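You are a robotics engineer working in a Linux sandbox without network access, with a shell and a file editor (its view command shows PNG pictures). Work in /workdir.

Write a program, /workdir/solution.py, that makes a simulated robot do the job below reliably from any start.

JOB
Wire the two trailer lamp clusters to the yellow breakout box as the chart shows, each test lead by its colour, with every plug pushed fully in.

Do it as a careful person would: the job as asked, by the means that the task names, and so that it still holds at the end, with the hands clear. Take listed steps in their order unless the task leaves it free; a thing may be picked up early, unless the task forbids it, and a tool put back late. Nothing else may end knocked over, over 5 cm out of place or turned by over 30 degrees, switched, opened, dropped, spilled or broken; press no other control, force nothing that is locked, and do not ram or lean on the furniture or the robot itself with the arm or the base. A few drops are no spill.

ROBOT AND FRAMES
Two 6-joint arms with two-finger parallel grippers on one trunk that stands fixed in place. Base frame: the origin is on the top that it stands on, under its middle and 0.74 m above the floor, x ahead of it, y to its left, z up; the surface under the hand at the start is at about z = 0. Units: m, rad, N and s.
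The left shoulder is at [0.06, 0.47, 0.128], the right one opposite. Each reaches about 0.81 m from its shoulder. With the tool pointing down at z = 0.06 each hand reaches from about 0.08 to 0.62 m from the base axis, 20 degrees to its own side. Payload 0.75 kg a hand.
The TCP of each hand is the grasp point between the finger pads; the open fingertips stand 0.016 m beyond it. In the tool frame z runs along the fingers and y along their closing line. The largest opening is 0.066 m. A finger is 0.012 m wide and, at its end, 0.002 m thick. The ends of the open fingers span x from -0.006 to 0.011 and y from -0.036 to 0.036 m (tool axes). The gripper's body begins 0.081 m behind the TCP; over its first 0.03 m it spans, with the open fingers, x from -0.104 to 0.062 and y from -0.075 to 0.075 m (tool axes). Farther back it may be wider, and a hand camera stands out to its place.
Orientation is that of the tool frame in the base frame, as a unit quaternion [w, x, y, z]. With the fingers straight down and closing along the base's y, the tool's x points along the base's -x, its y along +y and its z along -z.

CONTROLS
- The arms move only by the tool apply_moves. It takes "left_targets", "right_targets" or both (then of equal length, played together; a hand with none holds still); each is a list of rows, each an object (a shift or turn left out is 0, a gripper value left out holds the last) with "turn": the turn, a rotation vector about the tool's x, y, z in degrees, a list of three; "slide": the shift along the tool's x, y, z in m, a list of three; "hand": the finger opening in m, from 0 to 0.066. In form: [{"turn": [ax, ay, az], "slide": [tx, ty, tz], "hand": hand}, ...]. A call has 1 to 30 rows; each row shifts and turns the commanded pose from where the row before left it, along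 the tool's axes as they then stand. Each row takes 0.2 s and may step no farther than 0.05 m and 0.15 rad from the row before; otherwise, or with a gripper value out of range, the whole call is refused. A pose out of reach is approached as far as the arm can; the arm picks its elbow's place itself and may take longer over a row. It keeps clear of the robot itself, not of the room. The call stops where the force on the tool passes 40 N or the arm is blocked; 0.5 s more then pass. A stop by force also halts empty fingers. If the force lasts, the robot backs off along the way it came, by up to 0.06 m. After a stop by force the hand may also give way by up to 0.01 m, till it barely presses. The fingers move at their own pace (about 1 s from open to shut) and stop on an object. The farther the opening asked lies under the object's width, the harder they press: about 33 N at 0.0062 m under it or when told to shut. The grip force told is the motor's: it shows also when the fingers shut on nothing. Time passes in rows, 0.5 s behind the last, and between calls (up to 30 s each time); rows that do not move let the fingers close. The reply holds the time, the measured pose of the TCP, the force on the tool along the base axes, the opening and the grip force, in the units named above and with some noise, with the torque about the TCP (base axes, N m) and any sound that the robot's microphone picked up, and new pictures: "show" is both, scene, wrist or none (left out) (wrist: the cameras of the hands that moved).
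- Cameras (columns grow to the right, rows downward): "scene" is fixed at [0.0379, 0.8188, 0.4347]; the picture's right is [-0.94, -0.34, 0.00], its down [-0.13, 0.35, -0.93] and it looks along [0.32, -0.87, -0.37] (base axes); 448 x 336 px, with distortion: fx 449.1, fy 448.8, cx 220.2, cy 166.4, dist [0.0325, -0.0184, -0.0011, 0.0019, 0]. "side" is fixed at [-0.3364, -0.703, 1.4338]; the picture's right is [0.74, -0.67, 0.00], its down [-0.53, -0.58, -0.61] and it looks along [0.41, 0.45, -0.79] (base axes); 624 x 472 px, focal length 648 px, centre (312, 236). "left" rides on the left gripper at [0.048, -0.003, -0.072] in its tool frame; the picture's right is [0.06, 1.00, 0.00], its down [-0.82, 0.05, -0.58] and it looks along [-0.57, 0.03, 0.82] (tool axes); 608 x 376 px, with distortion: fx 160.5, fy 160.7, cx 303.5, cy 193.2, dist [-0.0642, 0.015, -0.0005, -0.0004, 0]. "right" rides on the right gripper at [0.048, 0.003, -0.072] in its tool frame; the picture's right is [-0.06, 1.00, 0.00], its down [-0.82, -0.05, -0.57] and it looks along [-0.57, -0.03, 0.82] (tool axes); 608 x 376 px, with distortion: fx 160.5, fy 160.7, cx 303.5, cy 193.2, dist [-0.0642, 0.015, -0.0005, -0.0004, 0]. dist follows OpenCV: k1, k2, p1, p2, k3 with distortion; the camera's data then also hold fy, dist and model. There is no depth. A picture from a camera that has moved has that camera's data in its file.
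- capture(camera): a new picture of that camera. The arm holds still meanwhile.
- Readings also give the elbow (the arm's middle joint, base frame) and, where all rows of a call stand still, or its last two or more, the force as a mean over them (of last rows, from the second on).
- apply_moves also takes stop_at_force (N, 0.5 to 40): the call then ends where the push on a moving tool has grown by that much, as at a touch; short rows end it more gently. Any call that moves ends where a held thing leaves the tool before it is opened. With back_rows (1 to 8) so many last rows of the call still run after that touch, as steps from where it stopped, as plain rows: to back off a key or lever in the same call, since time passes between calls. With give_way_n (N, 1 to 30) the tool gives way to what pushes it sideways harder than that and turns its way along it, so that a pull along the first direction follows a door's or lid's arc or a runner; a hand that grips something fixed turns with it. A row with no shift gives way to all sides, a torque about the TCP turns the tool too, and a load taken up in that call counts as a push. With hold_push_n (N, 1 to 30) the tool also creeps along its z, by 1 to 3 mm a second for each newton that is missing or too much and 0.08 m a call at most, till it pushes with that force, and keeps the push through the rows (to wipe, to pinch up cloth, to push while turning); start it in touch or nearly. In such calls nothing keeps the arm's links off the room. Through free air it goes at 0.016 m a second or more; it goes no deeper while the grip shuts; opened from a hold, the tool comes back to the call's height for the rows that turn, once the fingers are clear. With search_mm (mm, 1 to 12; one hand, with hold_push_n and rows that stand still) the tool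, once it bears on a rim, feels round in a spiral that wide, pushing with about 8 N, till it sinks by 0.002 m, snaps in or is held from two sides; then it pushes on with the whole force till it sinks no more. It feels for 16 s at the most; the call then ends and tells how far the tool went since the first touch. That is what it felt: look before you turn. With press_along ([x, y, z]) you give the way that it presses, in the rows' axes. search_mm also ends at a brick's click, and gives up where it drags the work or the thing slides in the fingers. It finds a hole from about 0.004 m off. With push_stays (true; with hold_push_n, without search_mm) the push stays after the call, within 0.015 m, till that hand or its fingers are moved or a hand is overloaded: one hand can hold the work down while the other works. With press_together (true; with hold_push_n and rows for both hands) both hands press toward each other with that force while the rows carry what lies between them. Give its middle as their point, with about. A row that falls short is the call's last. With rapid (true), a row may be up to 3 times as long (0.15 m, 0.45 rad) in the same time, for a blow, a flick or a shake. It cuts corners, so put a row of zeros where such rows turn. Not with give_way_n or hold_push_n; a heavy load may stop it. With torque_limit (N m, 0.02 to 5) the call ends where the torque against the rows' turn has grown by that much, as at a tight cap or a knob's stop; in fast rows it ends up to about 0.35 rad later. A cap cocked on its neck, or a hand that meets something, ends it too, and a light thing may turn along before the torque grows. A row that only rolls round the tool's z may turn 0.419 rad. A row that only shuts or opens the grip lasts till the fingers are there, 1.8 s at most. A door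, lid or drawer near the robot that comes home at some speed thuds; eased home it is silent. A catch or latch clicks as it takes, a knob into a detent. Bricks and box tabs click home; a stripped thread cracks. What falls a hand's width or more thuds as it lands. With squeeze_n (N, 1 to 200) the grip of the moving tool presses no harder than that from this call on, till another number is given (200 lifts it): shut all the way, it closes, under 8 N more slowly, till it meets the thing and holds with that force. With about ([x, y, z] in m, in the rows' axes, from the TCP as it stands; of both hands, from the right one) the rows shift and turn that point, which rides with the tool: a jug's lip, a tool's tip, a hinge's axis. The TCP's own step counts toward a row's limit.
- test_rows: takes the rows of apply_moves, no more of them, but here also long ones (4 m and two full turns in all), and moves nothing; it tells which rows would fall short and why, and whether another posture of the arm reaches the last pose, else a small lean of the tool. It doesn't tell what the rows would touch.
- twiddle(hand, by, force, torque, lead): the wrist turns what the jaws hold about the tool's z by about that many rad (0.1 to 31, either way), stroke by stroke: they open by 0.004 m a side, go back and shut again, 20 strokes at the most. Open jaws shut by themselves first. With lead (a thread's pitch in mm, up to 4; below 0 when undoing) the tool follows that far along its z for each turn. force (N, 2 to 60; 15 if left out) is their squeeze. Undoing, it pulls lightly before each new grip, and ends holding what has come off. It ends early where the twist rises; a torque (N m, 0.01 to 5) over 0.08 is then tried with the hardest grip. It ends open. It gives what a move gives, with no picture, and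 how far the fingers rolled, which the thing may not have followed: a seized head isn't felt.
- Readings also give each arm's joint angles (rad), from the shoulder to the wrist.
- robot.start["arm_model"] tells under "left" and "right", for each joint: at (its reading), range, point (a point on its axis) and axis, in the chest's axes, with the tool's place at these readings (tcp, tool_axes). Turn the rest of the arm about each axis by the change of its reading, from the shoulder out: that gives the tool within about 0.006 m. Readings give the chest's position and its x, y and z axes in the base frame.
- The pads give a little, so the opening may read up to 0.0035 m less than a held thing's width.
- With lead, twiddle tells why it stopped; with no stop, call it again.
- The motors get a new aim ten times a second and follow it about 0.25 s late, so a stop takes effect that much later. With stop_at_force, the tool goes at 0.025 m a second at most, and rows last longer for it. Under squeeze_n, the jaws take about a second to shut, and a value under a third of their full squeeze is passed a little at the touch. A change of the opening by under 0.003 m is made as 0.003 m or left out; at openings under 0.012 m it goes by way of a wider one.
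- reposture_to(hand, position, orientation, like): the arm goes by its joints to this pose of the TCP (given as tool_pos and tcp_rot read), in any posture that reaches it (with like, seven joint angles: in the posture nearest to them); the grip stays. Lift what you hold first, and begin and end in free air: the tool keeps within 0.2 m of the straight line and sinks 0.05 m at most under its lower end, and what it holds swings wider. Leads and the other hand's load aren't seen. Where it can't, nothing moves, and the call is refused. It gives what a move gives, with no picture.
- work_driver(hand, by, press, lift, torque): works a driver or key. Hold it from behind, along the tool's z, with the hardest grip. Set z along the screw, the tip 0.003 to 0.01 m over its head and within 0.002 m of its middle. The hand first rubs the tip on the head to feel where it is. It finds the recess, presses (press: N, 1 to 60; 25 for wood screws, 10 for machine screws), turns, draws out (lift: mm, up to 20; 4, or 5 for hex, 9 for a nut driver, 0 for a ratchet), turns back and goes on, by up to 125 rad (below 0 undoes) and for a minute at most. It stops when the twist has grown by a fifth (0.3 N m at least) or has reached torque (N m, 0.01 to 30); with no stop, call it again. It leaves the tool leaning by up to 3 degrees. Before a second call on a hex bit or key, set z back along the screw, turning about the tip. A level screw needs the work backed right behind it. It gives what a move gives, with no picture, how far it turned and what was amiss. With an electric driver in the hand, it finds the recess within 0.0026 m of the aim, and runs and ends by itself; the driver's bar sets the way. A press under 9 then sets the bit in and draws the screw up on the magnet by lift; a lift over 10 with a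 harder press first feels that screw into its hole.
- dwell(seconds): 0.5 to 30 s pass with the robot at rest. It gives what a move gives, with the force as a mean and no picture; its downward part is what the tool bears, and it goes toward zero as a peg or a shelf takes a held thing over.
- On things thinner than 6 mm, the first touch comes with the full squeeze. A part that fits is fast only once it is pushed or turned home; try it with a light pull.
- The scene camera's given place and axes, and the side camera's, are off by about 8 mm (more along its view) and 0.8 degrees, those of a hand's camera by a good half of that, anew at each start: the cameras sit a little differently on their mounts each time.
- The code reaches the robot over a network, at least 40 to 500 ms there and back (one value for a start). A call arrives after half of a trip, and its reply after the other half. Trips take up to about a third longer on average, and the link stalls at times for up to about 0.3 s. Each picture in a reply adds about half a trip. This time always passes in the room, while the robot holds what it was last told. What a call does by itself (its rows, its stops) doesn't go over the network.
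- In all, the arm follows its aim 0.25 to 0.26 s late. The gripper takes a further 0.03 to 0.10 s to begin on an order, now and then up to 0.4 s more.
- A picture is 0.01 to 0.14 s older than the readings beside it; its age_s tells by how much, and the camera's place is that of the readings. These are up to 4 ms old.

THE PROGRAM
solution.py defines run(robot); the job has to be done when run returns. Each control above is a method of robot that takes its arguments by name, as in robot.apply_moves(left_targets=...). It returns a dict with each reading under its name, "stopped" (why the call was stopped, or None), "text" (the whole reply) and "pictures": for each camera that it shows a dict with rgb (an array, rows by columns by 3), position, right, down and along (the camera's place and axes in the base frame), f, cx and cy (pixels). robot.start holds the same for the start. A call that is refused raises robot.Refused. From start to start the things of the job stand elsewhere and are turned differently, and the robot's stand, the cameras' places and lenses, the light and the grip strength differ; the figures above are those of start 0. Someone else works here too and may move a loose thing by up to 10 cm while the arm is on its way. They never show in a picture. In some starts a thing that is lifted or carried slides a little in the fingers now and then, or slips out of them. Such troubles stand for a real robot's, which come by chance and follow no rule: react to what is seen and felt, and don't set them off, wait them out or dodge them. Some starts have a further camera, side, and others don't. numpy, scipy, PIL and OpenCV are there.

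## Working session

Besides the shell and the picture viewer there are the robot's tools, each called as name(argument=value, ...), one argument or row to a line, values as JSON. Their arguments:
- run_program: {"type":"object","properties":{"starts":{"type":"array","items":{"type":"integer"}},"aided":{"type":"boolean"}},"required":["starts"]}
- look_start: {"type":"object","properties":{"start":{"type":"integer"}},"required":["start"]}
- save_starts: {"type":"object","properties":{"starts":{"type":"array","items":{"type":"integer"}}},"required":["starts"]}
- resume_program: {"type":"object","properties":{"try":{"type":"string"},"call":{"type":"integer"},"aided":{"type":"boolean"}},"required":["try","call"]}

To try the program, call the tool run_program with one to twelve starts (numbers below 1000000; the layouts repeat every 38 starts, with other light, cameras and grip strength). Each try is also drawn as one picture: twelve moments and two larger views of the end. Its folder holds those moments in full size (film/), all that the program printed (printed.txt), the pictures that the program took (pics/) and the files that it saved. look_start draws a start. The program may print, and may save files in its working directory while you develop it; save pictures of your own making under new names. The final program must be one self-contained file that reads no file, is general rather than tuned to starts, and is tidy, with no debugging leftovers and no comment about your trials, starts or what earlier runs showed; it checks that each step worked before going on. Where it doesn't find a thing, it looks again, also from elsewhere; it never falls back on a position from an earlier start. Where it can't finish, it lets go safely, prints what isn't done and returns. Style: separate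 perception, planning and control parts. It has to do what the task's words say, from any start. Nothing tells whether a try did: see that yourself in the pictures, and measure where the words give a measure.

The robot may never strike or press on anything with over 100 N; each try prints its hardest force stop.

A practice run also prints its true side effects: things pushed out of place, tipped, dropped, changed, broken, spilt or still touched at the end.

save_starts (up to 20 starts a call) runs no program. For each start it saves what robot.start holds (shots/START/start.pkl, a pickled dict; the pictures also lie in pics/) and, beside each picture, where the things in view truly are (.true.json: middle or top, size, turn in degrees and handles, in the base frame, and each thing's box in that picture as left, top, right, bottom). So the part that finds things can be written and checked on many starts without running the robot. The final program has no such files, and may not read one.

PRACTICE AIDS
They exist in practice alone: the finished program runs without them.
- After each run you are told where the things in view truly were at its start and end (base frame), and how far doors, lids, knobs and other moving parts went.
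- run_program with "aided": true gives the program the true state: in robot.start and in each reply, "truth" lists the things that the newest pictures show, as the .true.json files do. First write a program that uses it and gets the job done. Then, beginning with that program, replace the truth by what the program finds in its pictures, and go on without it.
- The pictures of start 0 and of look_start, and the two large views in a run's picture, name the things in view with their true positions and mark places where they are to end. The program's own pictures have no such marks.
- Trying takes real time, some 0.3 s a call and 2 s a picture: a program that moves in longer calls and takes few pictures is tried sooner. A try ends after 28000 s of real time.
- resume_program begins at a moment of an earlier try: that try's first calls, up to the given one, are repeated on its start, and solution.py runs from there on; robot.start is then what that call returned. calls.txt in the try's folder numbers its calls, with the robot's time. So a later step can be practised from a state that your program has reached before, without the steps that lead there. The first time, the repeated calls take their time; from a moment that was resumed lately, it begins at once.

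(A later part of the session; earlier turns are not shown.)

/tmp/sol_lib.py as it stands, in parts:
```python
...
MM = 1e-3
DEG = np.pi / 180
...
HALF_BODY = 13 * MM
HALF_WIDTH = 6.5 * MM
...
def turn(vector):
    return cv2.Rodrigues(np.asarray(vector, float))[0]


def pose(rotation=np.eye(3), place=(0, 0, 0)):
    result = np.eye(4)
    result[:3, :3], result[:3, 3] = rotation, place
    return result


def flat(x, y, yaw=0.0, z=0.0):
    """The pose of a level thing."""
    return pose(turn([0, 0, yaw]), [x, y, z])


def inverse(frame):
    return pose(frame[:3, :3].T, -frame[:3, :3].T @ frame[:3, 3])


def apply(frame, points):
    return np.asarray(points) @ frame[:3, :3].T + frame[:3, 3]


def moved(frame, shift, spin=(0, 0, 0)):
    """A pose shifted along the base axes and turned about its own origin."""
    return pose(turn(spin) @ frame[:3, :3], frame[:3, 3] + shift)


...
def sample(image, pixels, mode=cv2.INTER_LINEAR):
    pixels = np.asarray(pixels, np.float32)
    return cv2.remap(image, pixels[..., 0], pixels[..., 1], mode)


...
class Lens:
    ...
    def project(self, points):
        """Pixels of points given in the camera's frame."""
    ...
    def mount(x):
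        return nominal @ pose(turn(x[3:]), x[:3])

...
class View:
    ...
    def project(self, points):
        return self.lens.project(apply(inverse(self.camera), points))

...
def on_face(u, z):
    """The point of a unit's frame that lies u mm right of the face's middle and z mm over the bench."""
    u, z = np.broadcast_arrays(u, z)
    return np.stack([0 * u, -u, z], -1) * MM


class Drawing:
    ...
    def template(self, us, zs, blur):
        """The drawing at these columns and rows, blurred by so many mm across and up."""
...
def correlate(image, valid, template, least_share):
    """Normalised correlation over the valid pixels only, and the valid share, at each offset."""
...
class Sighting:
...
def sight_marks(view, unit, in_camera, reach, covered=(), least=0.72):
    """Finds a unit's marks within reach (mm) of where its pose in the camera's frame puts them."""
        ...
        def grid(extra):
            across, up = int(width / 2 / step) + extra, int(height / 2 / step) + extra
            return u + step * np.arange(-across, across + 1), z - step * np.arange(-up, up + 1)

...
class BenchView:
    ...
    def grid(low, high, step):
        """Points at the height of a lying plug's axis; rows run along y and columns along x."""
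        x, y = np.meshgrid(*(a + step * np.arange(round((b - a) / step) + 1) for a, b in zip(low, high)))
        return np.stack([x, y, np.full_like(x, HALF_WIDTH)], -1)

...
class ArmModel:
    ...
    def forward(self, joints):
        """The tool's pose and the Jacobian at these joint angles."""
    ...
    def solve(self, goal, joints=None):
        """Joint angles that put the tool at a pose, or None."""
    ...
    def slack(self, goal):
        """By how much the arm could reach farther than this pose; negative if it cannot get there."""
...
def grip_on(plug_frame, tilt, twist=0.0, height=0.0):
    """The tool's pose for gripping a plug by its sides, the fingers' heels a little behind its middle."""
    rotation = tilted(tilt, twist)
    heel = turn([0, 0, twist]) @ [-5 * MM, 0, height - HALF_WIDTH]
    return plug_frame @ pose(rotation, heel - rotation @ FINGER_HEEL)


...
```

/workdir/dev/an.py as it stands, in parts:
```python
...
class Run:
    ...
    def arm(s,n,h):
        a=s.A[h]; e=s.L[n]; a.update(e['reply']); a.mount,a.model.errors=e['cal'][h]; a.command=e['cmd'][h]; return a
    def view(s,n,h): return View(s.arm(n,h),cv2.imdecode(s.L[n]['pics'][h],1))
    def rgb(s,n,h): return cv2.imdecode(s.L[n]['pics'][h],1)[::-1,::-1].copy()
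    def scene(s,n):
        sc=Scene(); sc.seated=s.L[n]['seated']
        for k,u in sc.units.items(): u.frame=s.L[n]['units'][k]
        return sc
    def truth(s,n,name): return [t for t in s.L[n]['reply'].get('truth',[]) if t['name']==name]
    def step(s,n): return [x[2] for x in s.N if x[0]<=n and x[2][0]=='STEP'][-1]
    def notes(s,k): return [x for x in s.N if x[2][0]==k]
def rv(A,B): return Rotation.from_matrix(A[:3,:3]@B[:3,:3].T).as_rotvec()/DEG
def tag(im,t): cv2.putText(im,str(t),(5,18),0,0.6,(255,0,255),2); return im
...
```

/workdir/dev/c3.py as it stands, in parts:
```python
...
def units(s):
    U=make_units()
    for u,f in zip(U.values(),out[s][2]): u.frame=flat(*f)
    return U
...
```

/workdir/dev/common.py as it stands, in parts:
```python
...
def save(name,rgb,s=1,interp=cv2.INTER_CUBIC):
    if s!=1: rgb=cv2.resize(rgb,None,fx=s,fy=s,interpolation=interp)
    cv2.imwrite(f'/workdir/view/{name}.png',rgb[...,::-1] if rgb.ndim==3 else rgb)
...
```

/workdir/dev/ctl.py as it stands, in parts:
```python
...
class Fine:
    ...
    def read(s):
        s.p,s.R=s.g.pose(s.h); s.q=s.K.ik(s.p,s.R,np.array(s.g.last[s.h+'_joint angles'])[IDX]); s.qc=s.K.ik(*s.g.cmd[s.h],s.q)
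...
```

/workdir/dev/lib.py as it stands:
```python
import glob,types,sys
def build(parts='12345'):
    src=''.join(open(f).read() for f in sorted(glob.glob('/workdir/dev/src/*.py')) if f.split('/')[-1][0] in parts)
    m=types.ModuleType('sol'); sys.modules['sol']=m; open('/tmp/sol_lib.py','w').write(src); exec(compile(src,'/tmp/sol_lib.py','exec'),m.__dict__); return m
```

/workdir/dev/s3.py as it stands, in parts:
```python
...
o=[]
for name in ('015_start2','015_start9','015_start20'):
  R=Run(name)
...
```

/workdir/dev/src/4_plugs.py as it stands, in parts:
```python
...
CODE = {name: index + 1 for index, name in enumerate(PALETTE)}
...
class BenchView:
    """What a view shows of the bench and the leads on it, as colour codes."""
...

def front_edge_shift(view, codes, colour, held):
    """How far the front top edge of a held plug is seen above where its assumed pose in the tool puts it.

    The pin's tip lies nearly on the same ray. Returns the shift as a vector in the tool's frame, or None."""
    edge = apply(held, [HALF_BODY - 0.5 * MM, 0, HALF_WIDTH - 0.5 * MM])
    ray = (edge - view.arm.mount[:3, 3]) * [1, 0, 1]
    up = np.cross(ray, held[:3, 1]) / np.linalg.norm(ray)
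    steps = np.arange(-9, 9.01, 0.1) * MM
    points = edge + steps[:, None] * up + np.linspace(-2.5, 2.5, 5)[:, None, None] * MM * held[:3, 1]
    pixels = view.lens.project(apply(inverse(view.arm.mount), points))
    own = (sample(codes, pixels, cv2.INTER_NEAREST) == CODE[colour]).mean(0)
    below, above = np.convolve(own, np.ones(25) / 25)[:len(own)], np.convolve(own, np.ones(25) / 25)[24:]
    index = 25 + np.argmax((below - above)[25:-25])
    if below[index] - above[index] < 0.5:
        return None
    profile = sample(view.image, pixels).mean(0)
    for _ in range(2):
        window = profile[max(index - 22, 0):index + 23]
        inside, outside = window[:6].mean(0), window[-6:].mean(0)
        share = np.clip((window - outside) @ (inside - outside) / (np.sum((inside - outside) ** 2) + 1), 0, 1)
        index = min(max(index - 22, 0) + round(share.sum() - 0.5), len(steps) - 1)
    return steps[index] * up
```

View /workdir/view/a.png

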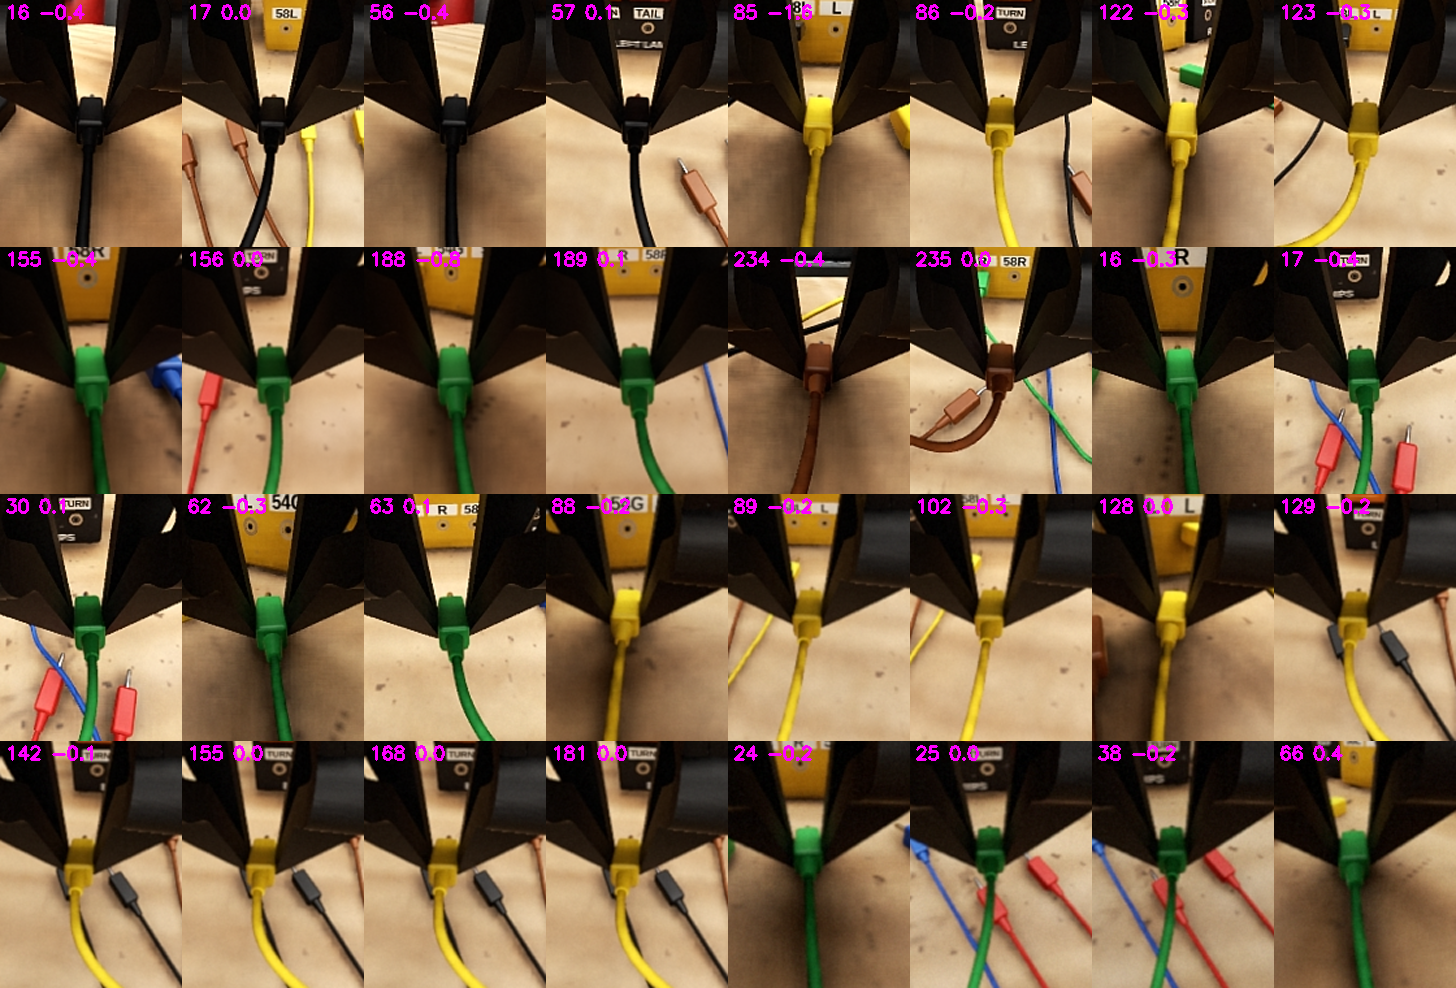

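```bash
cd /workdir/dev; python - <<'E'
s=open('src/4_plugs.py').read()
i=s.index('def front_edge_shift')
s=s[:i]+'''def edge_shift(view, codes, colour, held, corner, strips):
    """How far outward of where its assumed pose in the tool puts it an edge of a held plug is seen.

    Returns the outward direction in the tool's frame and the distance, or None."""
    edge = apply(held, corner)
    ray = (edge - view.arm.mount[:3, 3]) * [1, 0, 1]
    outward = np.sign(corner[2]) * np.cross(ray, held[:3, 1]) / np.linalg.norm(ray)
    steps = np.arange(-10, 10.01, 0.1) * MM
    points = edge + steps[:, None] * outward + np.array(strips)[:, None, None] * MM * held[:3, 1]
    pixels = view.lens.project(apply(inverse(view.arm.mount), points))
    own = (sample(codes, pixels, cv2.INTER_NEAREST) == CODE[colour]).mean(0)
    share = np.convolve(own, np.ones(25) / 25)
    drop = share[:len(own)] - share[24:]
    index = 25 + np.argmax(drop[25:-25])
    if drop[index] < 0.5:
        return None
    profile = sample(view.image, pixels).mean(0)
    for _ in range(2):
        window = profile[max(index - 18, 0):index + 19]
        inside, outside = window[:6].mean(0), window[-6:].mean(0)
        share = np.clip((window - outside) @ (inside - outside) / (np.sum((inside - outside) ** 2) + 1), 0, 1)
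        index = min(max(index - 18, 0) + round(share.sum() - 0.5), len(steps) - 1)
    return outward, steps[index]


def measure_hold(view, codes, colour, held):
    """A held plug's pose in the tool's frame, from its front top edge and its rear bottom edge; None if it isn't seen.

    The pin's tip lies nearly on the ray through the front edge."""
    corner = np.array([HALF_BODY - 0.5 * MM, 0, HALF_WIDTH - 0.5 * MM])
    axes, shift = held[:3, [0, 2]], np.zeros(2)
    for _ in range(2):
        guess = moved(held, axes @ shift)
        front = edge_shift(view, codes, colour, guess, corner, (-2.5, -1.2, 0, 1.2, 2.5))
        rear = edge_shift(view, codes, colour, guess, -corner, (-5.2, -4.6, 4.6, 5.2))
        if front is None:
            return None
        rows, values = [np.array([1 / 6, 0]), np.array([0, 1 / 2])], [0.0, 0.0]
        for seen, spread in ((front, 0.15), (rear, 0.4)):
            if seen:
                rows.append(seen[0] @ axes / spread)
                values.append(seen[1] / spread + rows[-1] @ shift)
        shift = np.linalg.lstsq(np.array(rows), np.array(values), rcond=None)[0]
    return moved(held, axes @ shift)
'''
open('src/4_plugs.py','w').write(s)
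E
cat > s4.py <<'E'
from an import *
H0=inverse(grip_on(np.eye(4),30*DEG))
for name in ('015_start2','015_start9','015_start20'):
  R=Run(name); print(name)
  pushes=R.notes('push')
  for n,_,w in R.notes('hold'):
    st=R.step(n); h=st[2]
    if h not in R.L[n]['pics']: continue
    v=R.view(n,h); T=v.tool
    b=BenchView(v,[])
    corner = np.array([12.5,0,6])*MM
    f=edge_shift(v,b.all_codes,st[1],H0,corner,(-2.5,-1.2,0,1.2,2.5)); r=edge_shift(v,b.all_codes,st[1],H0,-corner,(-5.2,-4.6,4.6,5.2))
    m=measure_hold(v,b.all_codes,st[1],H0)
    tr=[t for t in R.truth(n,st[1]+' plug') if np.linalg.norm(np.array(t['centre'])-T[:3,3])<0.04]
    tt=apply(inverse(T@H0),tr[0]['centre'])/MM if tr else None
    p=[x for x in pushes if x[0]>n]; p=p[0] if p else None
    print(n,st[1],h[0],'z%.0f'%(T[2,3]/MM),'f',f and '%.1f'%(f[1]/MM),'r',r and '%.1f'%(r[1]/MM),'->',None if m is None else (inverse(H0)@m)[[0,2],3]/MM,'true',tt,(p[2][1][:24],'%.1f'%p[2][-2],p[2][-1]) if p and T[2,3]>0.05 else '')
E
python s4.py
```

```text
015_start2
16 black l z20 f -0.2 r 0.5 -> [-1.   0.2] true [ 7.3 -7.4 -0.4] 
17 black l z94 f -0.3 r 0.4 -> [-0.5 -0.1] true [ 9.2 -3.4 -0.5] ('2:0.4 4:0.4 6:0.5 6:2.6 ', '13.2', 'snap')
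56 black l z20 f -0.0 r 0.4 -> [-1.4  0.6] true [ 8.4 -7.6 -0.3] 
57 black l z95 f -0.2 r 0.4 -> [-0.7  0.1] true [10.2 -3.9  0.2] ('2:2.1 4:2.6 6:3.1 8:3.5 ', '13.2', 'snap')
85 yellow l z21 f -0.3 r 0.9 -> [-2.2  0.7] true [ 9.  -3.1 -1.7] 
86 yellow l z94 f -0.1 r 1.3 -> [-3.3  1.4] true [ 9.4 -3.1  0.7] ('2:1.8 4:2.0 6:2.6 8:3.6 ', '21.4', '')
122 yellow l z22 f -3.3 r None -> [-5.1 -1.1] true [ 2.3  2.9 -2.7] 
123 yellow l z94 f -3.4 r 5.9 -> [-9.5  1.1] true [ 2.  -3.  -0.1] ('2:5.0 4:5.1 6:5.6 8:6.3 ', '19.6', 'snap')
155 green r z21 f -1.3 r 2.2 -> [-3.3  0.2] true None 
156 green r z92 f -1.4 r 2.1 -> [-3.2  0.1] true None ('2:1.8 4:2.1 6:3.5 8:4.5 ', '16.4', 'snap')
188 green r z21 f -1.5 r 2.5 -> [-3.7  0.2] true None 
189 green r z92 f -1.6 r 2.7 -> [-4.1  0.3] true None ('2:2.6 4:2.6 6:2.6 6:4.1 ', '14.8', 'snap')
234 brown l z19 f 0.1 r None -> [0.2 0. ] true [ 1.8 -7.2  0.2] 
235 brown l z94 f 0.1 r 0.2 -> [-0.7  0.4] true [ 8.7 -2.8 -0.3] ('2:2.4 4:2.6 6:2.9 6:4.9 ', '18.7', 'snap')
283 brown r z21 f 0.5 r None -> [ 27.9 -12.5] true [ 8.3  0.9 -1.8] 
284 brown r z99 f 1.4 r -0.6 -> [-0.9  1.8] true [ 8.   0.5 -1.3] ('2:3.8 2:5.4 4:6.3 6:7.2 ', '16.5', 'snap')
297 brown r z21 f 0.1 r None -> [0.2 0. ] true [ 8.3  0.9 -1.8] 
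298 brown r z105 f 0.5 r -0.4 -> [0.2 0.5] true [ 7.9  0.1 -1.9] ('2:3.8 2:5.4 4:6.3 6:7.2 ', '16.5', 'snap')
323 brown r z22 f 2.9 r None -> [28.8 -9.4] true [7.6 0.6 0.1] 
324 brown r z113 f 2.4 r -1.6 -> [-0.6  2.8] true [ 8.  -4.7  2.3] ('2:3.8 2:5.4 4:6.3 6:7.2 ', '16.5', 'snap')
354 blue l z20 f -0.1 r 0.9 -> [-2.5  1. ] true [ 7.2 -3.3 -0.7] 
355 blue l z92 f -0.4 r 1.1 -> [-2.4  0.8] true [ 8.5 -3.9  0.5] ('2:-0.5 4:-0.5 6:-0.5 8:-', '-0.4', '')
368 blue l z89 f -0.6 r 1.1 -> [-1.9  0.2] true [ 9.4 -2.4  1.3] ('2:1.7 4:2.0 6:2.8 8:3.6 ', '19.4', '')
403 blue l z21 f -4.5 r 6.0 -> [-8.2 -0.8] true [-0.3  1.8 -1.3] 
416 blue l z22 f -2.3 r 3.5 -> [-5.7  0.4] true [ 5.1  1.2 -2.7] 
417 blue l z100 f -2.3 r 3.7 -> [-5.4  0.1] true [ 3.7 -3.  -0.6] ('2:4.3 4:4.7 6:5.3 8:6.3 ', '18.6', 'snap')
449 red r z21 f -0.3 r 0.4 -> [-0.5 -0.1] true [ 8.1 -3.5 -1.5] 
450 red r z119 f -0.8 r 0.7 -> [-0.4 -0.7] true [ 9.  -4.5 -0.7] ('2:2.4 4:3.6 4:7.2 6:8.2 ', '14.3', 'snap')
476 red r z21 f -0.3 r 0.5 -> [-0.5 -0.1] true [ 7.4 -0.6 -1.3] 
477 red r z114 f -0.0 r 0.8 -> [-2.   0.9] true [ 7.5 -5.  -1.1] 
490 red r z21 f 2.1 r -2.7 -> [3.1 0.9] true [13.8 -3.1 -1.5] 
491 red r z107 f 2.0 r -2.5 -> [2.7 1. ] true [12.3 -4.3 -0.6] 
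015_start9
16 green r z19 f -0.3 r 1.1 -> [-2.6  0.9] true None 
17 green r z88 f -0.1 r 1.0 -> [-2.6  1.2] true None ('2:-1.3 4:-1.3 6:-1.0 8:-', '-1.1', '')
30 green r z86 f -0.1 r 1.1 -> [-2.6  1.1] true None ('2:-0.7 4:-0.7 6:-0.5 8:-', '12.1', 'snap')
62 green r z19 f -0.1 r 1.1 -> [-2.9  1.3] true None 
63 green r z92 f -0.4 r 1.2 -> [-2.4  0.7] true None ('2:-0.7 4:-0.7 6:-0.7 8:0', '12.7', 'snap')
88 yellow l z20 f -0.8 r 1.0 -> [-1.3 -0.3] true [ 0.5  0.1 -0.2] 
89 yellow l z92 f -0.6 r 1.0 -> [-1.6  0.1] true [ 2.   0.5 -1.2] ('2:-1.5 4:-1.5 6:-1.3 8:-', '-1.2', '')
102 yellow l z83 f -0.1 r 1.1 -> [-2.5  0.9] true [ 1.7  0.7 -1.2] ('2:1.5 4:1.6 6:2.6 6:5.1 ', '12.0', 'snap')
128 yellow l z20 f -1.5 r 1.8 -> [-2.2 -0.6] true [-0.5  0.  -0.5] 
129 yellow l z95 f -1.5 r 1.9 -> [-2.4 -0.5] true [ 1.   0.7 -2. ] ('2:-3.6 4:-3.6 6:-3.5 8:-', '-3.5', '')
142 yellow l z92 f -1.5 r 1.9 -> [-2.7 -0.3] true [ 1.3  0.  -2. ] ('2:-3.3 4:-3.3 6:-3.3 8:-', '-3.3', '')
155 yellow l z91 f -1.4 r 2.0 -> [-2.8 -0.1] true [ 0.8  1.  -1.6] ('2:0.9 4:1.0 6:1.2 8:1.5 ', '2.1', '')
168 yellow l z91 f -1.3 r 1.9 -> [-3.   0.1] true [ 0.6  0.5 -1.8] ('2:-3.8 4:-3.7 6:-3.7 8:-', '-3.7', '')
181 yellow l z90 f -1.5 r 2.0 -> [-2.7 -0.4] true [ 1.3  0.3 -2. ] ('2:-3.2 4:-2.7 6:-2.7 8:-', '-2.3', '')
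194 yellow l z91 f -1.1 r 2.3 -> [-4.4  0.9] true [ 1.1  0.7 -1.4] ('2:-2.8 4:-2.8 6:-2.8 8:-', '-2.8', '')
215 yellow l z19 f 4.4 r -7.4 -> [11.6 -0.1] true [11.7  0.2  1. ] 
216 yellow l z90 f 3.9 r -6.5 -> [14.4 -2. ] true [12.8  0.4  0.3] ('2:5.5 2:10.8 2:15.8 2:21', '21.1', '')
239 black l z20 f -0.5 r 0.2 -> [ 0.6 -0.8] true [ 1.6  1.3 -0.4] 
240 black l z94 f -0.6 r None -> [-0.9 -0.2] true [ 2.2  0.3 -0.9] ('2:1.3 4:1.9 6:2.5 6:5.3 ', '10.5', 'snap')
268 black l z20 f -0.8 r 0.8 -> [-0.7 -0.5] true [ 0.5  1.7 -0.3] 
269 black l z94 f -1.2 r 0.4 -> [ 1.3 -1.9] true [ 2.3  0.1 -0.9] 
282 black l z21 f -5.8 r None -> [-8.8 -1.8] true [ 2.1  0.2 -1.1] 
283 black l z88 f -0.9 r -0.8 -> [ 4.5 -3. ] true [ 4.   1.1 -1.4] 
296 black l z24 f None r None -> None true [ 2.1 -0.3 -5.1] 
308 black l z20 f -5.8 r None -> [-8.8 -1.8] true [ 0.2  0.3 -0.4] 
309 black l z88 f -1.0 r 0.1 -> [ 3.6 -2.9] true [ 1.6  0.1 -1.1] 
322 black l z22 f -1.7 r -0.1 -> [ 4.2 -3.9] true [ 0.2  0.3 -0.3] 
323 black l z89 f -1.7 r -0.2 -> [ 5.1 -4.4] true [ 1.6  0.3 -0.6] 
336 black l z20 f -2.7 r None -> [-4.4 -1. ] true [-2.   0.1  4.7] 
337 black l z90 f 3.6 r None -> [-3.8  5.5] true [-0.8  0.2  4.1] 
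350 black l z20 f -0.6 r 0.2 -> [ 1.1 -1.2] true [ 2.   0.5 -0.5] 
351 black l z91 f -0.4 r -1.0 -> [ 4.8 -2.7] true [ 2.9  0.5 -0.8] 
364 black l z20 f -0.4 r -0.0 -> [ 1.  -0.9] true [ 2.6  0.8 -0.4] 
365 black l z88 f -0.1 r -0.8 -> [ 3.2 -1.7] true [ 3.9  0.4 -1.7] 
378 black l z19 f -2.8 r None -> [ 15.2 -10.4] true [-1.1  0.9  6. ] 
379 black l z88 f 4.9 r None -> [7.8 2. ] true [1.5 0.5 5.1] 
392 black l z21 f -1.8 r 1.4 -> [-0.1 -2. ] true [ 1.6  0.4 -1.9] 
393 black l z90 f -1.6 r 0.1 -> [ 0.7 -1.9] true [ 2.9  0.1 -2. ] 
406 black l z20 f 7.0 r -2.4 -> [-4.8  9.4] true [0.5 1.  7.8] 
407 black l z89 f 7.1 r None -> [11.2  3. ] true [1.6 0.8 7.5] 
432 black l z20 f 9.2 r None -> [40.4 -4.9] true [ 0.4  0.9 10.7] 
444 black l z20 f 0.2 r -0.5 -> [ 1.3 -0.4] true [ 2.7  1.2 -0.5] 
445 black l z90 f 0.1 r -1.0 -> [ 2.7 -1.1] true [ 4.6  0.7 -0.9] 
458 black l z20 f -0.4 r -0.1 -> [ 1.5 -1.2] true [ 2.   0.9 -0.5] 
459 black l z87 f -0.2 r -0.7 -> [ 3.1 -1.6] true [ 3.9  0.4 -1.5] 
015_start20
24 green r z20 f 0.2 r -0.6 -> [ 0.6 -0. ] true None 
25 green r z92 f 0.3 r -0.8 -> [ 1.6 -0.3] true None ('2:-2.2 4:-2.2 6:-2.2 8:-', '-1.8', '')
38 green r z86 f 0.4 r -0.8 -> [ 1.4 -0.2] true None ('2:-1.3 4:-1.3 6:-1.3 8:-', '10.0', 'snap')
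66 green r z20 f -1.4 r 2.8 -> [-3.9  0.1] true None 
67 green r z92 f -1.6 r 2.2 -> [-2.7 -0.6] true None ('2:2.4 4:3.3 6:3.5 8:4.4 ', '12.6', 'snap')
92 yellow l z20 f -1.4 r 1.6 -> [-1.7 -0.7] true [-0.8  0.8 -1.1] 
93 yellow l z82 f -0.8 r 1.8 -> [-3.2  0.6] true [-0.   0.3 -2.5] ('2:1.9 4:2.9 6:3.5 8:4.7 ', '12.3', 'snap')
119 yellow l z20 f -0.6 r 0.6 -> [-0.2 -0.5] true [ 0.3 -0.2 -1. ] 
120 yellow l z95 f -0.2 r 0.7 -> [-1.7  0.6] true [ 1.3  0.8 -2.4] ('2:-0.9 4:-0.8 6:-0.6 8:-', '10.7', 'snap')
150 black l z20 f -0.0 r -0.2 -> [ 0.5 -0.2] true [-0.   0.2 -1. ] 
151 black l z98 f -0.4 r -1.7 -> [ 3.3 -2.2] true [ 3.5  1.1 -2.3] ('2:-1.8 4:-1.8 6:-1.8 8:-', '-1.7', '')
164 black l z91 f -0.2 r -0.6 -> [ 2.7 -1.5] true [ 3.6  0.9 -2.5] ('2:2.0 4:2.1 6:3.5 8:4.9 ', '10.4', 'snap')
192 black l z21 f 2.3 r None -> [3.5 0.8] true [ 5.7 -0.5 -1.3] 
193 black l z92 f 2.2 r -3.7 -> [ 6.  -0.3] true [ 8.4 -0.2 -2.7] ('2:-6.5 4:-6.5 6:-6.5 8:-', '-6.5', '')
206 black l z84 f 2.1 r -3.6 -> [ 6.2 -0.5] true [ 8.9  0.2 -2.4] ('2:-6.2 4:-6.1 6:-6.1 8:-', '-6.1', '')
219 black l z85 f 2.2 r -3.4 -> [4.9 0.2] true [ 9.  -0.3 -2.3] ('2:-1.5 4:-1.5 6:-1.5 8:-', '1.3', '')
233 black l z86 f 2.3 r -3.5 -> [4.7 0.4] true [ 9.1  0.7 -3. ] ('2:-7.2 4:-7.1 6:-6.9 8:-', '-6.9', '')
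246 black l z86 f 2.2 r -3.2 -> [4.4 0.3] true [ 9.1  0.7 -3.3] ('2:-3.5 4:-3.5 6:-3.5 8:-', '-3.2', '')
259 black l z86 f 3.2 r -3.0 -> [2.  2.5] true [ 9.5  0.3 -2.6] ('2:-3.6 4:-3.6 6:-3.6 8:-', '-3.6', '')
```

```bash
cd /workdir/dev; cat > s5.py <<'E'
from an import *
np.set_printoptions(precision=2)
for name in ('015_start2','015_start9','015_start20'):
  R=Run(name); print(name)
  busy=set()
  for (n0,_,_),(n1,_,_) in zip(R.notes('aim'),R.notes('push')): busy|=set(range(n0-1,n1+3))
  for n,_,_ in R.notes('down'): busy|=set(range(n-1,n+2))
  for h in('left','right'):
    T=[];N=[]
    for n in range(3,len(R.L)):
      if n in busy or not R.L[n].get('pics',{}).get(h) is not None: continue
      a=R.arm(n,h); r=R.L[n]['reply']; J=a.model.forward(a.joints)[1]
      T.append(J.T@np.r_[r[h+'_force'],r[h+'_torque']]); N.append(n)
    T=np.array(T); print(h,len(T)); print(np.percentile(T,[0,5,25,50,75,95,100],axis=0))
    print('first',abs(T[:6]).max(0))
print(R.L[40]['reply']['text'])
E
python s5.py
```

```text
015_start2
left 121
[[-2.21 -1.68 -4.17 -0.59 -3.64 -0.08]
 [-0.8  -1.32 -3.84 -0.38 -2.58 -0.06]
 [-0.37 -0.29 -3.31 -0.03 -2.28 -0.01]
 [ 0.07 -0.01 -1.78  0.07 -0.33  0.01]
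 [ 0.32  0.76  3.63  0.18  2.14  0.02]
 [ 0.56  1.54  4.25  0.36  2.66  0.07]
 [ 2.53  2.61  5.97  0.81  4.32  0.1 ]]
first [1.43 2.15 4.14 0.81 1.98 0.09]
right 117
[[-1.82 -1.65 -4.87 -0.44 -5.38 -0.12]
 [-1.18 -0.86 -3.71 -0.32 -2.78 -0.05]
 [-0.59 -0.06 -3.26 -0.12 -2.45 -0.02]
 [ 0.01  0.18 -2.09  0.03 -1.24  0.  ]
 [ 0.29  0.69  3.43  0.19  2.26  0.02]
 [ 1.05  1.1   3.95  0.37  2.84  0.05]
 [ 2.38  2.56  4.91  0.88  3.64  0.12]]
first [1.82 1.1  3.66 0.88 2.54 0.07]
015_start9
left 145
[[-1.52 -1.86 -3.56 -0.61 -2.8  -0.08]
 [-0.92 -1.62 -3.37 -0.47 -2.39 -0.06]
 [-0.24 -0.64 -2.84 -0.23 -1.91 -0.01]
 [ 0.07 -0.1  -1.6  -0.02 -0.03  0.01]
 [ 0.32  0.78  3.3   0.18  1.56  0.05]
 [ 0.65  1.99  3.74  0.41  2.47  0.1 ]
 [ 1.79  2.49  4.65  0.67  2.59  0.14]]
first [1.79 2.04 3.37 0.67 1.71 0.08]
right 105
[[-1.95 -1.62 -3.99 -0.51 -3.31 -0.07]
 [-1.04 -0.33 -3.65 -0.28 -2.68 -0.04]
 [-0.53 -0.14 -3.34 -0.07 -2.41 -0.02]
 [-0.01  0.18 -2.15  0.06 -1.56  0.01]
 [ 0.27  0.77  3.61  0.24  2.41  0.02]
 [ 0.54  1.13  3.91  0.4   2.84  0.07]
 [ 1.75  2.53  4.26  0.78  3.41  0.11]]
first [1.5  2.17 3.33 0.78 2.55 0.08]
015_start20
left 125
[[-1.32 -1.66 -3.36 -0.51 -2.75 -0.11]
 [-0.91 -1.37 -3.15 -0.34 -2.39 -0.08]
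 [-0.48 -0.22 -2.61 -0.07 -2.08 -0.02]
 [ 0.02  0.04  0.33  0.06 -0.34  0.01]
 [ 0.34  0.44  2.77  0.25  1.81  0.05]
 [ 0.62  1.84  3.25  0.39  2.23  0.12]
 [ 1.2   2.52  3.64  0.55  2.37  0.14]]
first [1.32 1.98 2.64 0.46 1.52 0.11]
right 109
[[-2.1  -2.54 -4.16 -0.48 -3.26 -0.07]
 [-1.2  -0.82 -3.96 -0.27 -2.78 -0.05]
 [-0.53 -0.26 -3.59 -0.13 -2.36 -0.01]
 [ 0.03  0.04 -2.44  0.04 -1.74  0.  ]
 [ 0.28  1.04  4.03  0.25  2.26  0.03]
 [ 0.74  1.43  4.37  0.48  3.    0.07]
 [ 2.    2.53  5.2   0.84  3.63  0.11]]
first [2.1  1.39 3.72 0.84 2.75 0.09]
time_s: 72.0
left_tool_pos: [0.2402, 0.4042, 0.2345]
left_tcp_rot: [0.037, -0.016, 0.999, 0.021]
left_force: [1.2, -0.8, -0.4]
left_torque: [0.01, -0.14, 0.03]
left_gripper_width: 0.066
left_finger_force: 0.1
left_joint angles: [0.421, -0.592, 0.0, 2.084, -0.07, 1.599, 0.447]
left_elbow: [-0.0478, 0.5181, 0.4101]
right_tool_pos: [0.39, -0.2071, 0.0452]
right_tcp_rot: [0.243, 0.061, 0.968, -0.027]
right_force: [-7.5, -7.4, 1.8]
right_torque: [-0.29, -0.04, -0.07]
right_gripper_width: 0.0118
right_finger_force: 33.0
right_joint angles: [0.867, 0.241, 0.0, 1.991, -0.642, 0.752, 1.435]
right_elbow: [0.144, -0.3711, 0.4049]
right joints allow a turn about the tool's z of: [1.571, -4.363]
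chest position: [0.0001, 0.0, 0.1279]
chest axes: [[1.0, 0.0, 0.0], [0.0, 1.0, 0.0], [0.0, 0.0, 1.0]]
```

```bash
cd /workdir/dev; cat > s5.py <<'E'
from an import *
np.set_printoptions(precision=2)
for name in ('015_start2','015_start9','015_start20'):
  R=Run(name); print(name)
  busy=set()
  for (n0,_,_),(n1,_,_) in zip(R.notes('aim'),R.notes('push')): busy|=set(range(n0-1,n1+3))
  for n,_,_ in R.notes('down'): busy|=set(range(n-1,n+2))
  for h in('left','right'):
    T=[];N=[]
    for n in range(3,len(R.L)):
      if n in busy or (name=='015_start2' and n>403): continue
      a=R.arm(n,h); r=R.L[n]['reply']; J=a.model.forward(a.joints)[1]
      gap=np.r_[(a.command-a.reading)[:3,3],rv(a.command,a.reading)*DEG]
      T.append(np.r_[np.linalg.solve(J,gap)/DEG,gap[:3]/MM]); N.append(n)
    T=np.array(T); print(h,len(T)); print(np.percentile(T,[0,2,50,98,100],axis=0))
R=Run('015_start2')
for n in (403,404,405):
    a=R.arm(n,'left'); J=a.model.forward(a.joints)[1]; gap=np.r_[(a.command-a.reading)[:3,3],rv(a.command,a.reading)*DEG]; print(n,np.linalg.solve(J,gap)/DEG,R.L[n]['reply']['left_force'],R.L[n]['reply']['stopped'])
print(R.L[404]['reply']['text'][:900])
E
python s5.py
```

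```text
015_start2
left 193
[[-0.44 -2.3  -1.61 -1.23 -0.77 -0.77 -3.62 -6.76 -0.9 ]
 [-0.35 -1.74 -1.41 -0.79 -0.61 -0.6  -2.81 -5.79  0.08]
 [ 0.15 -0.37 -0.34 -0.31  0.13  0.26  0.73 -1.09  4.63]
 [ 0.85  0.14  0.27  0.25  0.65  1.01  5.3   1.98 16.18]
 [ 0.95  0.36  0.67  0.42  0.73  1.19  6.49  3.25 22.67]]
right 193
[[  -9.31 -429.98 -105.01  -11.43 -423.87  -13.7   -15.37 -166.79  -38.3 ]
 [  -1.52 -293.54   -9.29   -4.   -296.07   -0.65  -14.59 -161.63  -28.14]
 [  -0.04   -0.3    -0.29    0.09    0.01    0.05    0.03    0.72    3.5 ]
 [   6.51    6.18  577.5    41.05    3.5    46.04   69.78   13.04   12.52]
 [   6.63   55.15  861.46   93.22   48.96  112.48  117.06   14.32   21.07]]
015_start9
left 262
[[-0.99 -1.97 -2.02 -0.79 -0.7  -2.05 -7.55 -8.34 -9.68]
 [-0.62 -1.39 -1.74 -0.43 -0.53 -1.32 -2.17 -6.86  0.19]
 [-0.05 -0.22 -0.76  0.29  0.2  -0.44  1.35 -2.66  5.38]
 [ 0.5   0.23  0.12  1.13  0.94  0.4   5.79  2.38 12.18]
 [ 0.94  1.12  0.23  1.48  1.11  0.81 10.8   3.89 17.81]]
right 262
[[-0.6  -2.37 -1.74 -0.88 -0.75 -0.68 -6.08 -2.58  1.5 ]
 [-0.53 -1.63 -1.42 -0.61 -0.54 -0.56 -4.15 -2.38  2.02]
 [ 0.19 -0.69 -0.15 -0.09  0.07  0.22 -1.18  0.02  4.12]
 [ 1.11  0.16  0.38  0.24  0.52  1.41  3.81  5.29 12.94]
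 [ 1.18  0.43  0.56  0.41  0.68  1.48  5.4   6.3  23.42]]
015_start20
left 222
[[-1.72 -2.39 -1.88 -0.83 -1.58 -2.07 -4.82 -9.25 -1.9 ]
 [-1.09 -2.1  -1.33 -0.5  -1.38 -1.38 -3.39 -6.85 -0.36]
 [-0.13 -0.56 -0.26  0.22 -0.18 -0.23  0.56 -1.64  5.13]
 [ 0.91  0.37  1.1   1.    0.85  1.15  4.97  4.99 14.51]
 [ 1.02  0.54  1.48  1.26  0.95  1.28  6.56  6.74 20.49]]
right 222
[[-1.36 -2.57 -1.58 -0.52 -0.84 -1.45 -4.05 -5.77 -0.23]
 [-1.28 -1.84 -1.27 -0.38 -0.75 -1.38 -3.27 -4.63  0.17]
 [-0.46 -0.62  0.03  0.36 -0.09 -0.56  0.9  -1.14  4.24]
 [ 0.17 -0.01  0.68  0.67  0.71  0.3   4.12  5.64 15.73]
 [ 0.33  0.14  0.88  1.02  0.79  0.51  4.74  8.96 25.17]]
403 [ 0.24  0.19 -1.27 -0.92  0.08  0.75] [-9.9, 16.4, 1.7] None
404 [-0.44 -3.51  2.49  1.62  6.49  8.5 ] [-6.0, 11.9, -1.3] stopped in row 11 (left hand): the force on the tool passed its limit at 40 N (the readings are from after the stop); the commanded pose is now the measured one
405 [-0.03 -0.08  0.17 -0.06  0.16  0.34] [-3.9, 7.3, -0.3] None
time_s: 596.5
left_tool_pos: [0.3089, 0.04, 0.089]
left_tcp_rot: [0.065, 0.061, 0.994, -0.063]
left_force: [-6.0, 11.9, -1.3]
left_torque: [0.15, 0.17, 0.08]
left_gripper_width: 0.0121
left_finger_force: 25.8
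left_joint angles: [1.063, 0.419, 0.0, 1.464, -0.045, 1.084, 0.955]
left_elbow: [0.1459, 0.316, 0.3779]
right_tool_pos: [0.2545, -0.3379, 0.2454]
right_tcp_rot: [0.038, -0.034, 0.999, 0.017]
right_force: [1.5, 0.0, 3.6]
right_torque: [-0.19, 0.2, -0.02]
right_gripper_width: 0.0659
right_finger_force: 0.0
right_joint angles: [0.606, -0.463, 0.0, 1.962, -0.012, 1.56, 0.538]
right_elbow: [-0.0061, -0.5162, 0.4231]
left joints allow a turn about the tool's z of: [4.014, -2.094]
chest position: [0.0001, 0.0, 0.128]
chest axes: [[1.0, 0.0, 0.0], [0.0, 1.0, 0.0], [0.0, 0.0, 1.0]]
stops so far: 1, the hardest at 40 N
stopped in row 11 (left hand): the force on the tool passed its limit at 4
```

```bash
cd /workdir/dev; cat > s6.py <<'E'
from an import *
np.set_printoptions(precision=2)
R=Run('015_start2'); a=R.arm(20,'left'); m=a.model; print(m.span,m.ranges)
for y in (-0.03,-0.11,-0.15,-0.18,-0.22,-0.26):
    out=[]
    for roll in (-20,0,10,20,30,40,50):
        g=grip_on(flat(0.44,y,0,0.036)@pose(turn([-roll*DEG,0,0])),30*DEG); q=m.solve(g)
        out.append('%4.0f/%s'%(m.slack(g)/MM,'  - ' if q is None else '%.2f'%q[4]))
    print(y,' '.join(out))
for name in ('015_start2','015_start9','015_start20'):
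  R=Run(name); print(name)
  for n,_,w in R.notes('STEP')[::3]:
    ns=[k for k in range(n-3,n+1) if len(R.L[k].get('pics',{}))==2 and k>9]
    for k in ns[:1]:
      sc=R.scene(k); out=[]
      for h in('left','right'):
        v=R.view(k,h)
        for u in sc.units.values():
            s=sight_marks(v,u,inverse(v.camera)@u.frame,8,sc.seated,0.6)
            step=2.0; us, zs = np.arange(-u.width / 2 - 4, u.width / 2 + 4.1, step), np.arange(68, 4, -step)
            t=u.drawing.template(us,zs,(1.8,2.5)); wall=on_face(*np.meshgrid(np.arange(us[0]-12,us[-1]+12.1,step),np.arange(76,-4,-step)))
            px=v.project(apply(u.frame,wall)); score,share=correlate(sample(v.image,px),sample(v.clear,px)>0,t,0.4)
            out.append('%s %d %.2f/%.1f'%(u.name[0],len(s),score.max(),share.max()))
      print(k,len(sc.seated),' | '.join(out))
E
python s6.py
```

```text
0.6058510847864971 [[-3.05  3.05]
 [-1.82  1.22]
 [ 0.03  3.11]
 [-3.05  3.05]
 [-1.83  2.2 ]
 [-3.05  3.05]]
-0.03  -27/  -    27/1.20   55/0.93   83/0.67  109/0.42  133/0.17  153/-0.09
-0.11  -99/  -   -43/  -   -14/  -    15/0.97   42/0.66   67/0.38   88/0.12
-0.15 -136/  -   -79/  -   -50/  -   -21/  -     7/0.87   32/0.52   53/0.24
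-0.18 -163/  -  -106/  -   -77/  -   -47/  -   -20/  -  -100/0.71   27/0.36
-0.22 -201/  -  -143/  -  -113/  -   -84/  -   -56/  -   -30/  -    -8/  - 
-0.26 -238/  -  -180/  -  -150/  -  -120/  -   -92/  -   -66/  -   -44/  - 
015_start2
10 0 l 4 0.82/0.9 | b 1 -1.00/0.3 | r 0 -1.00/0.2 | l 0 -1.00/0.2 | b 1 -1.00/0.2 | r 5 0.86/1.0
43 1 l 2 0.71/0.5 | b 0 -1.00/0.1 | r 0 -1.00/0.0 | l 0 -1.00/0.0 | b 0 -1.00/0.0 | r 1 -1.00/0.4
113 2 l 1 0.56/0.9 | b 1 -1.00/0.3 | r 0 -1.00/0.3 | l 0 -1.00/0.1 | b 0 -1.00/0.2 | r 5 0.85/1.0
210 5 l 1 0.54/0.9 | b 1 -1.00/0.4 | r 0 0.25/0.4 | l 0 -1.00/0.1 | b 1 -1.00/0.2 | r 5 0.69/1.0
274 6 l 2 0.60/0.9 | b 1 -1.00/0.4 | r 1 0.16/0.5 | l 0 -1.00/0.1 | b 1 -1.00/0.2 | r 5 0.69/1.0
314 6 l 1 0.56/0.9 | b 1 -1.00/0.4 | r 1 0.20/0.4 | l 0 0.31/0.5 | b 1 -1.00/0.3 | r 3 0.68/1.0
407 7 l 0 0.52/0.8 | b 1 0.29/0.5 | r 0 0.11/0.6 | l 0 0.22/0.5 | b 1 -1.00/0.3 | r 0 0.08/1.0
481 9 l 0 0.40/0.9 | b 1 -0.10/0.4 | r 0 0.11/0.6 | l 0 0.27/0.4 | b 1 -1.00/0.3 | r 0 0.08/1.0
015_start9
10 0 l 5 0.86/1.0 | b 1 -1.00/0.2 | r 0 -1.00/0.0 | l 0 -1.00/0.0 | b 1 -1.00/0.3 | r 5 0.82/1.0
82 2 l 5 0.85/1.0 | b 1 -1.00/0.3 | r 0 -1.00/0.1 | l 0 -1.00/0.0 | b 1 -1.00/0.3 | r 5 0.72/1.0
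230 3 l 0 0.21/1.0 | b 1 -1.00/0.2 | r 0 -1.00/0.0 | l 0 -1.00/0.0 | b 1 -1.00/0.3 | r 5 0.72/1.0
287 4 l 0 0.25/1.0 | b 1 -1.00/0.3 | r 0 -1.00/0.2 | l 0 -1.00/0.0 | b 1 -1.00/0.3 | r 5 0.73/1.0
327 4 l 0 0.25/1.0 | b 1 -1.00/0.3 | r 0 -1.00/0.1 | l 0 -1.00/0.0 | b 1 -1.00/0.3 | r 5 0.73/1.0
369 4 l 0 0.25/1.0 | b 1 -1.00/0.3 | r 0 -1.00/0.2 | l 0 -1.00/0.0 | b 1 -1.00/0.3 | r 5 0.72/1.0
411 4 l 0 0.19/1.0 | b 0 -1.00/0.3 | r 0 -1.00/0.2 | l 0 -1.00/0.0 | b 1 -1.00/0.3 | r 5 0.72/1.0
449 4 l 0 0.21/1.0 | b 1 -1.00/0.3 | r 0 -1.00/0.2 | l 0 -1.00/0.1 | b 1 -1.00/0.3 | r 5 0.73/1.0
015_start20
10 0 l 5 0.90/1.0 | b 2 -1.00/0.4 | r 0 -1.00/0.1 | l 2 0.85/0.6 | b 1 -1.00/0.3 | r 5 0.88/1.0
57 1 l 5 0.89/1.0 | b 1 -1.00/0.3 | r 0 -1.00/0.2 | l 2 0.83/0.6 | b 1 -1.00/0.4 | r 5 0.77/1.0
141 4 l 5 0.63/1.0 | b 1 -1.00/0.3 | r 0 -1.00/0.1 | l 2 0.52/0.7 | b 1 -1.00/0.4 | r 5 0.77/1.0
289 5 l 5 0.61/0.9 | b 2 -1.00/0.4 | r 1 -1.00/0.2 | l 1 0.34/0.6 | b 1 -1.00/0.3 | r 5 0.76/1.0
318 5 l 4 0.59/1.0 | b 1 -1.00/0.4 | r 0 -1.00/0.0 | l 1 0.42/0.7 | b 1 -1.00/0.4 | r 5 0.76/1.0
339 5 l 5 0.59/1.0 | b 1 -1.00/0.4 | r 0 -1.00/0.0 | l 1 0.39/0.7 | b 1 -1.00/0.4 | r 4 0.81/0.9
360 5 l 4 0.58/1.0 | b 1 -1.00/0.4 | r 0 -1.00/0.1 | l 1 0.43/0.7 | b 1 -1.00/0.4 | r 5 0.76/1.0
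381 5 l 4 0.57/1.0 | b 1 -1.00/0.4 | r 0 -1.00/0.1 | l 1 0.38/0.6 | b 1 -1.00/0.4 | r 4 0.80/0.9
```

```bash
cd /workdir/dev; cat > s7.py <<'E'
from an import *
R=Run('015_start2'); o=[]
for n,h in ((285,'right'),(325,'right'),(58,'left'),(87,'left'),(88,'left'),(237,'left')):
    v=R.view(n,h); sc=R.scene(n); im=v.rgb.copy(); im[v.clear==0]//=2
    for u in sc.units.values():
        for m,(a,z,w,hh) in u.marks.items():
            p=v.project(apply(u.frame,on_face(a,z))); cv2.circle(im,tuple(np.round(p).astype(int)),1,(0,255,255),-1)
        for s in sight_marks(v,u,inverse(v.camera)@u.frame,10,sc.seated): cv2.circle(im,tuple(np.round(s.pixel).astype(int)),4,(0,255,0),1)
    o.append(tag(im[::-1,::-1].copy(),n))
save('a',grid(o,2))
E
python s7.py
```

```text
(no output)
```

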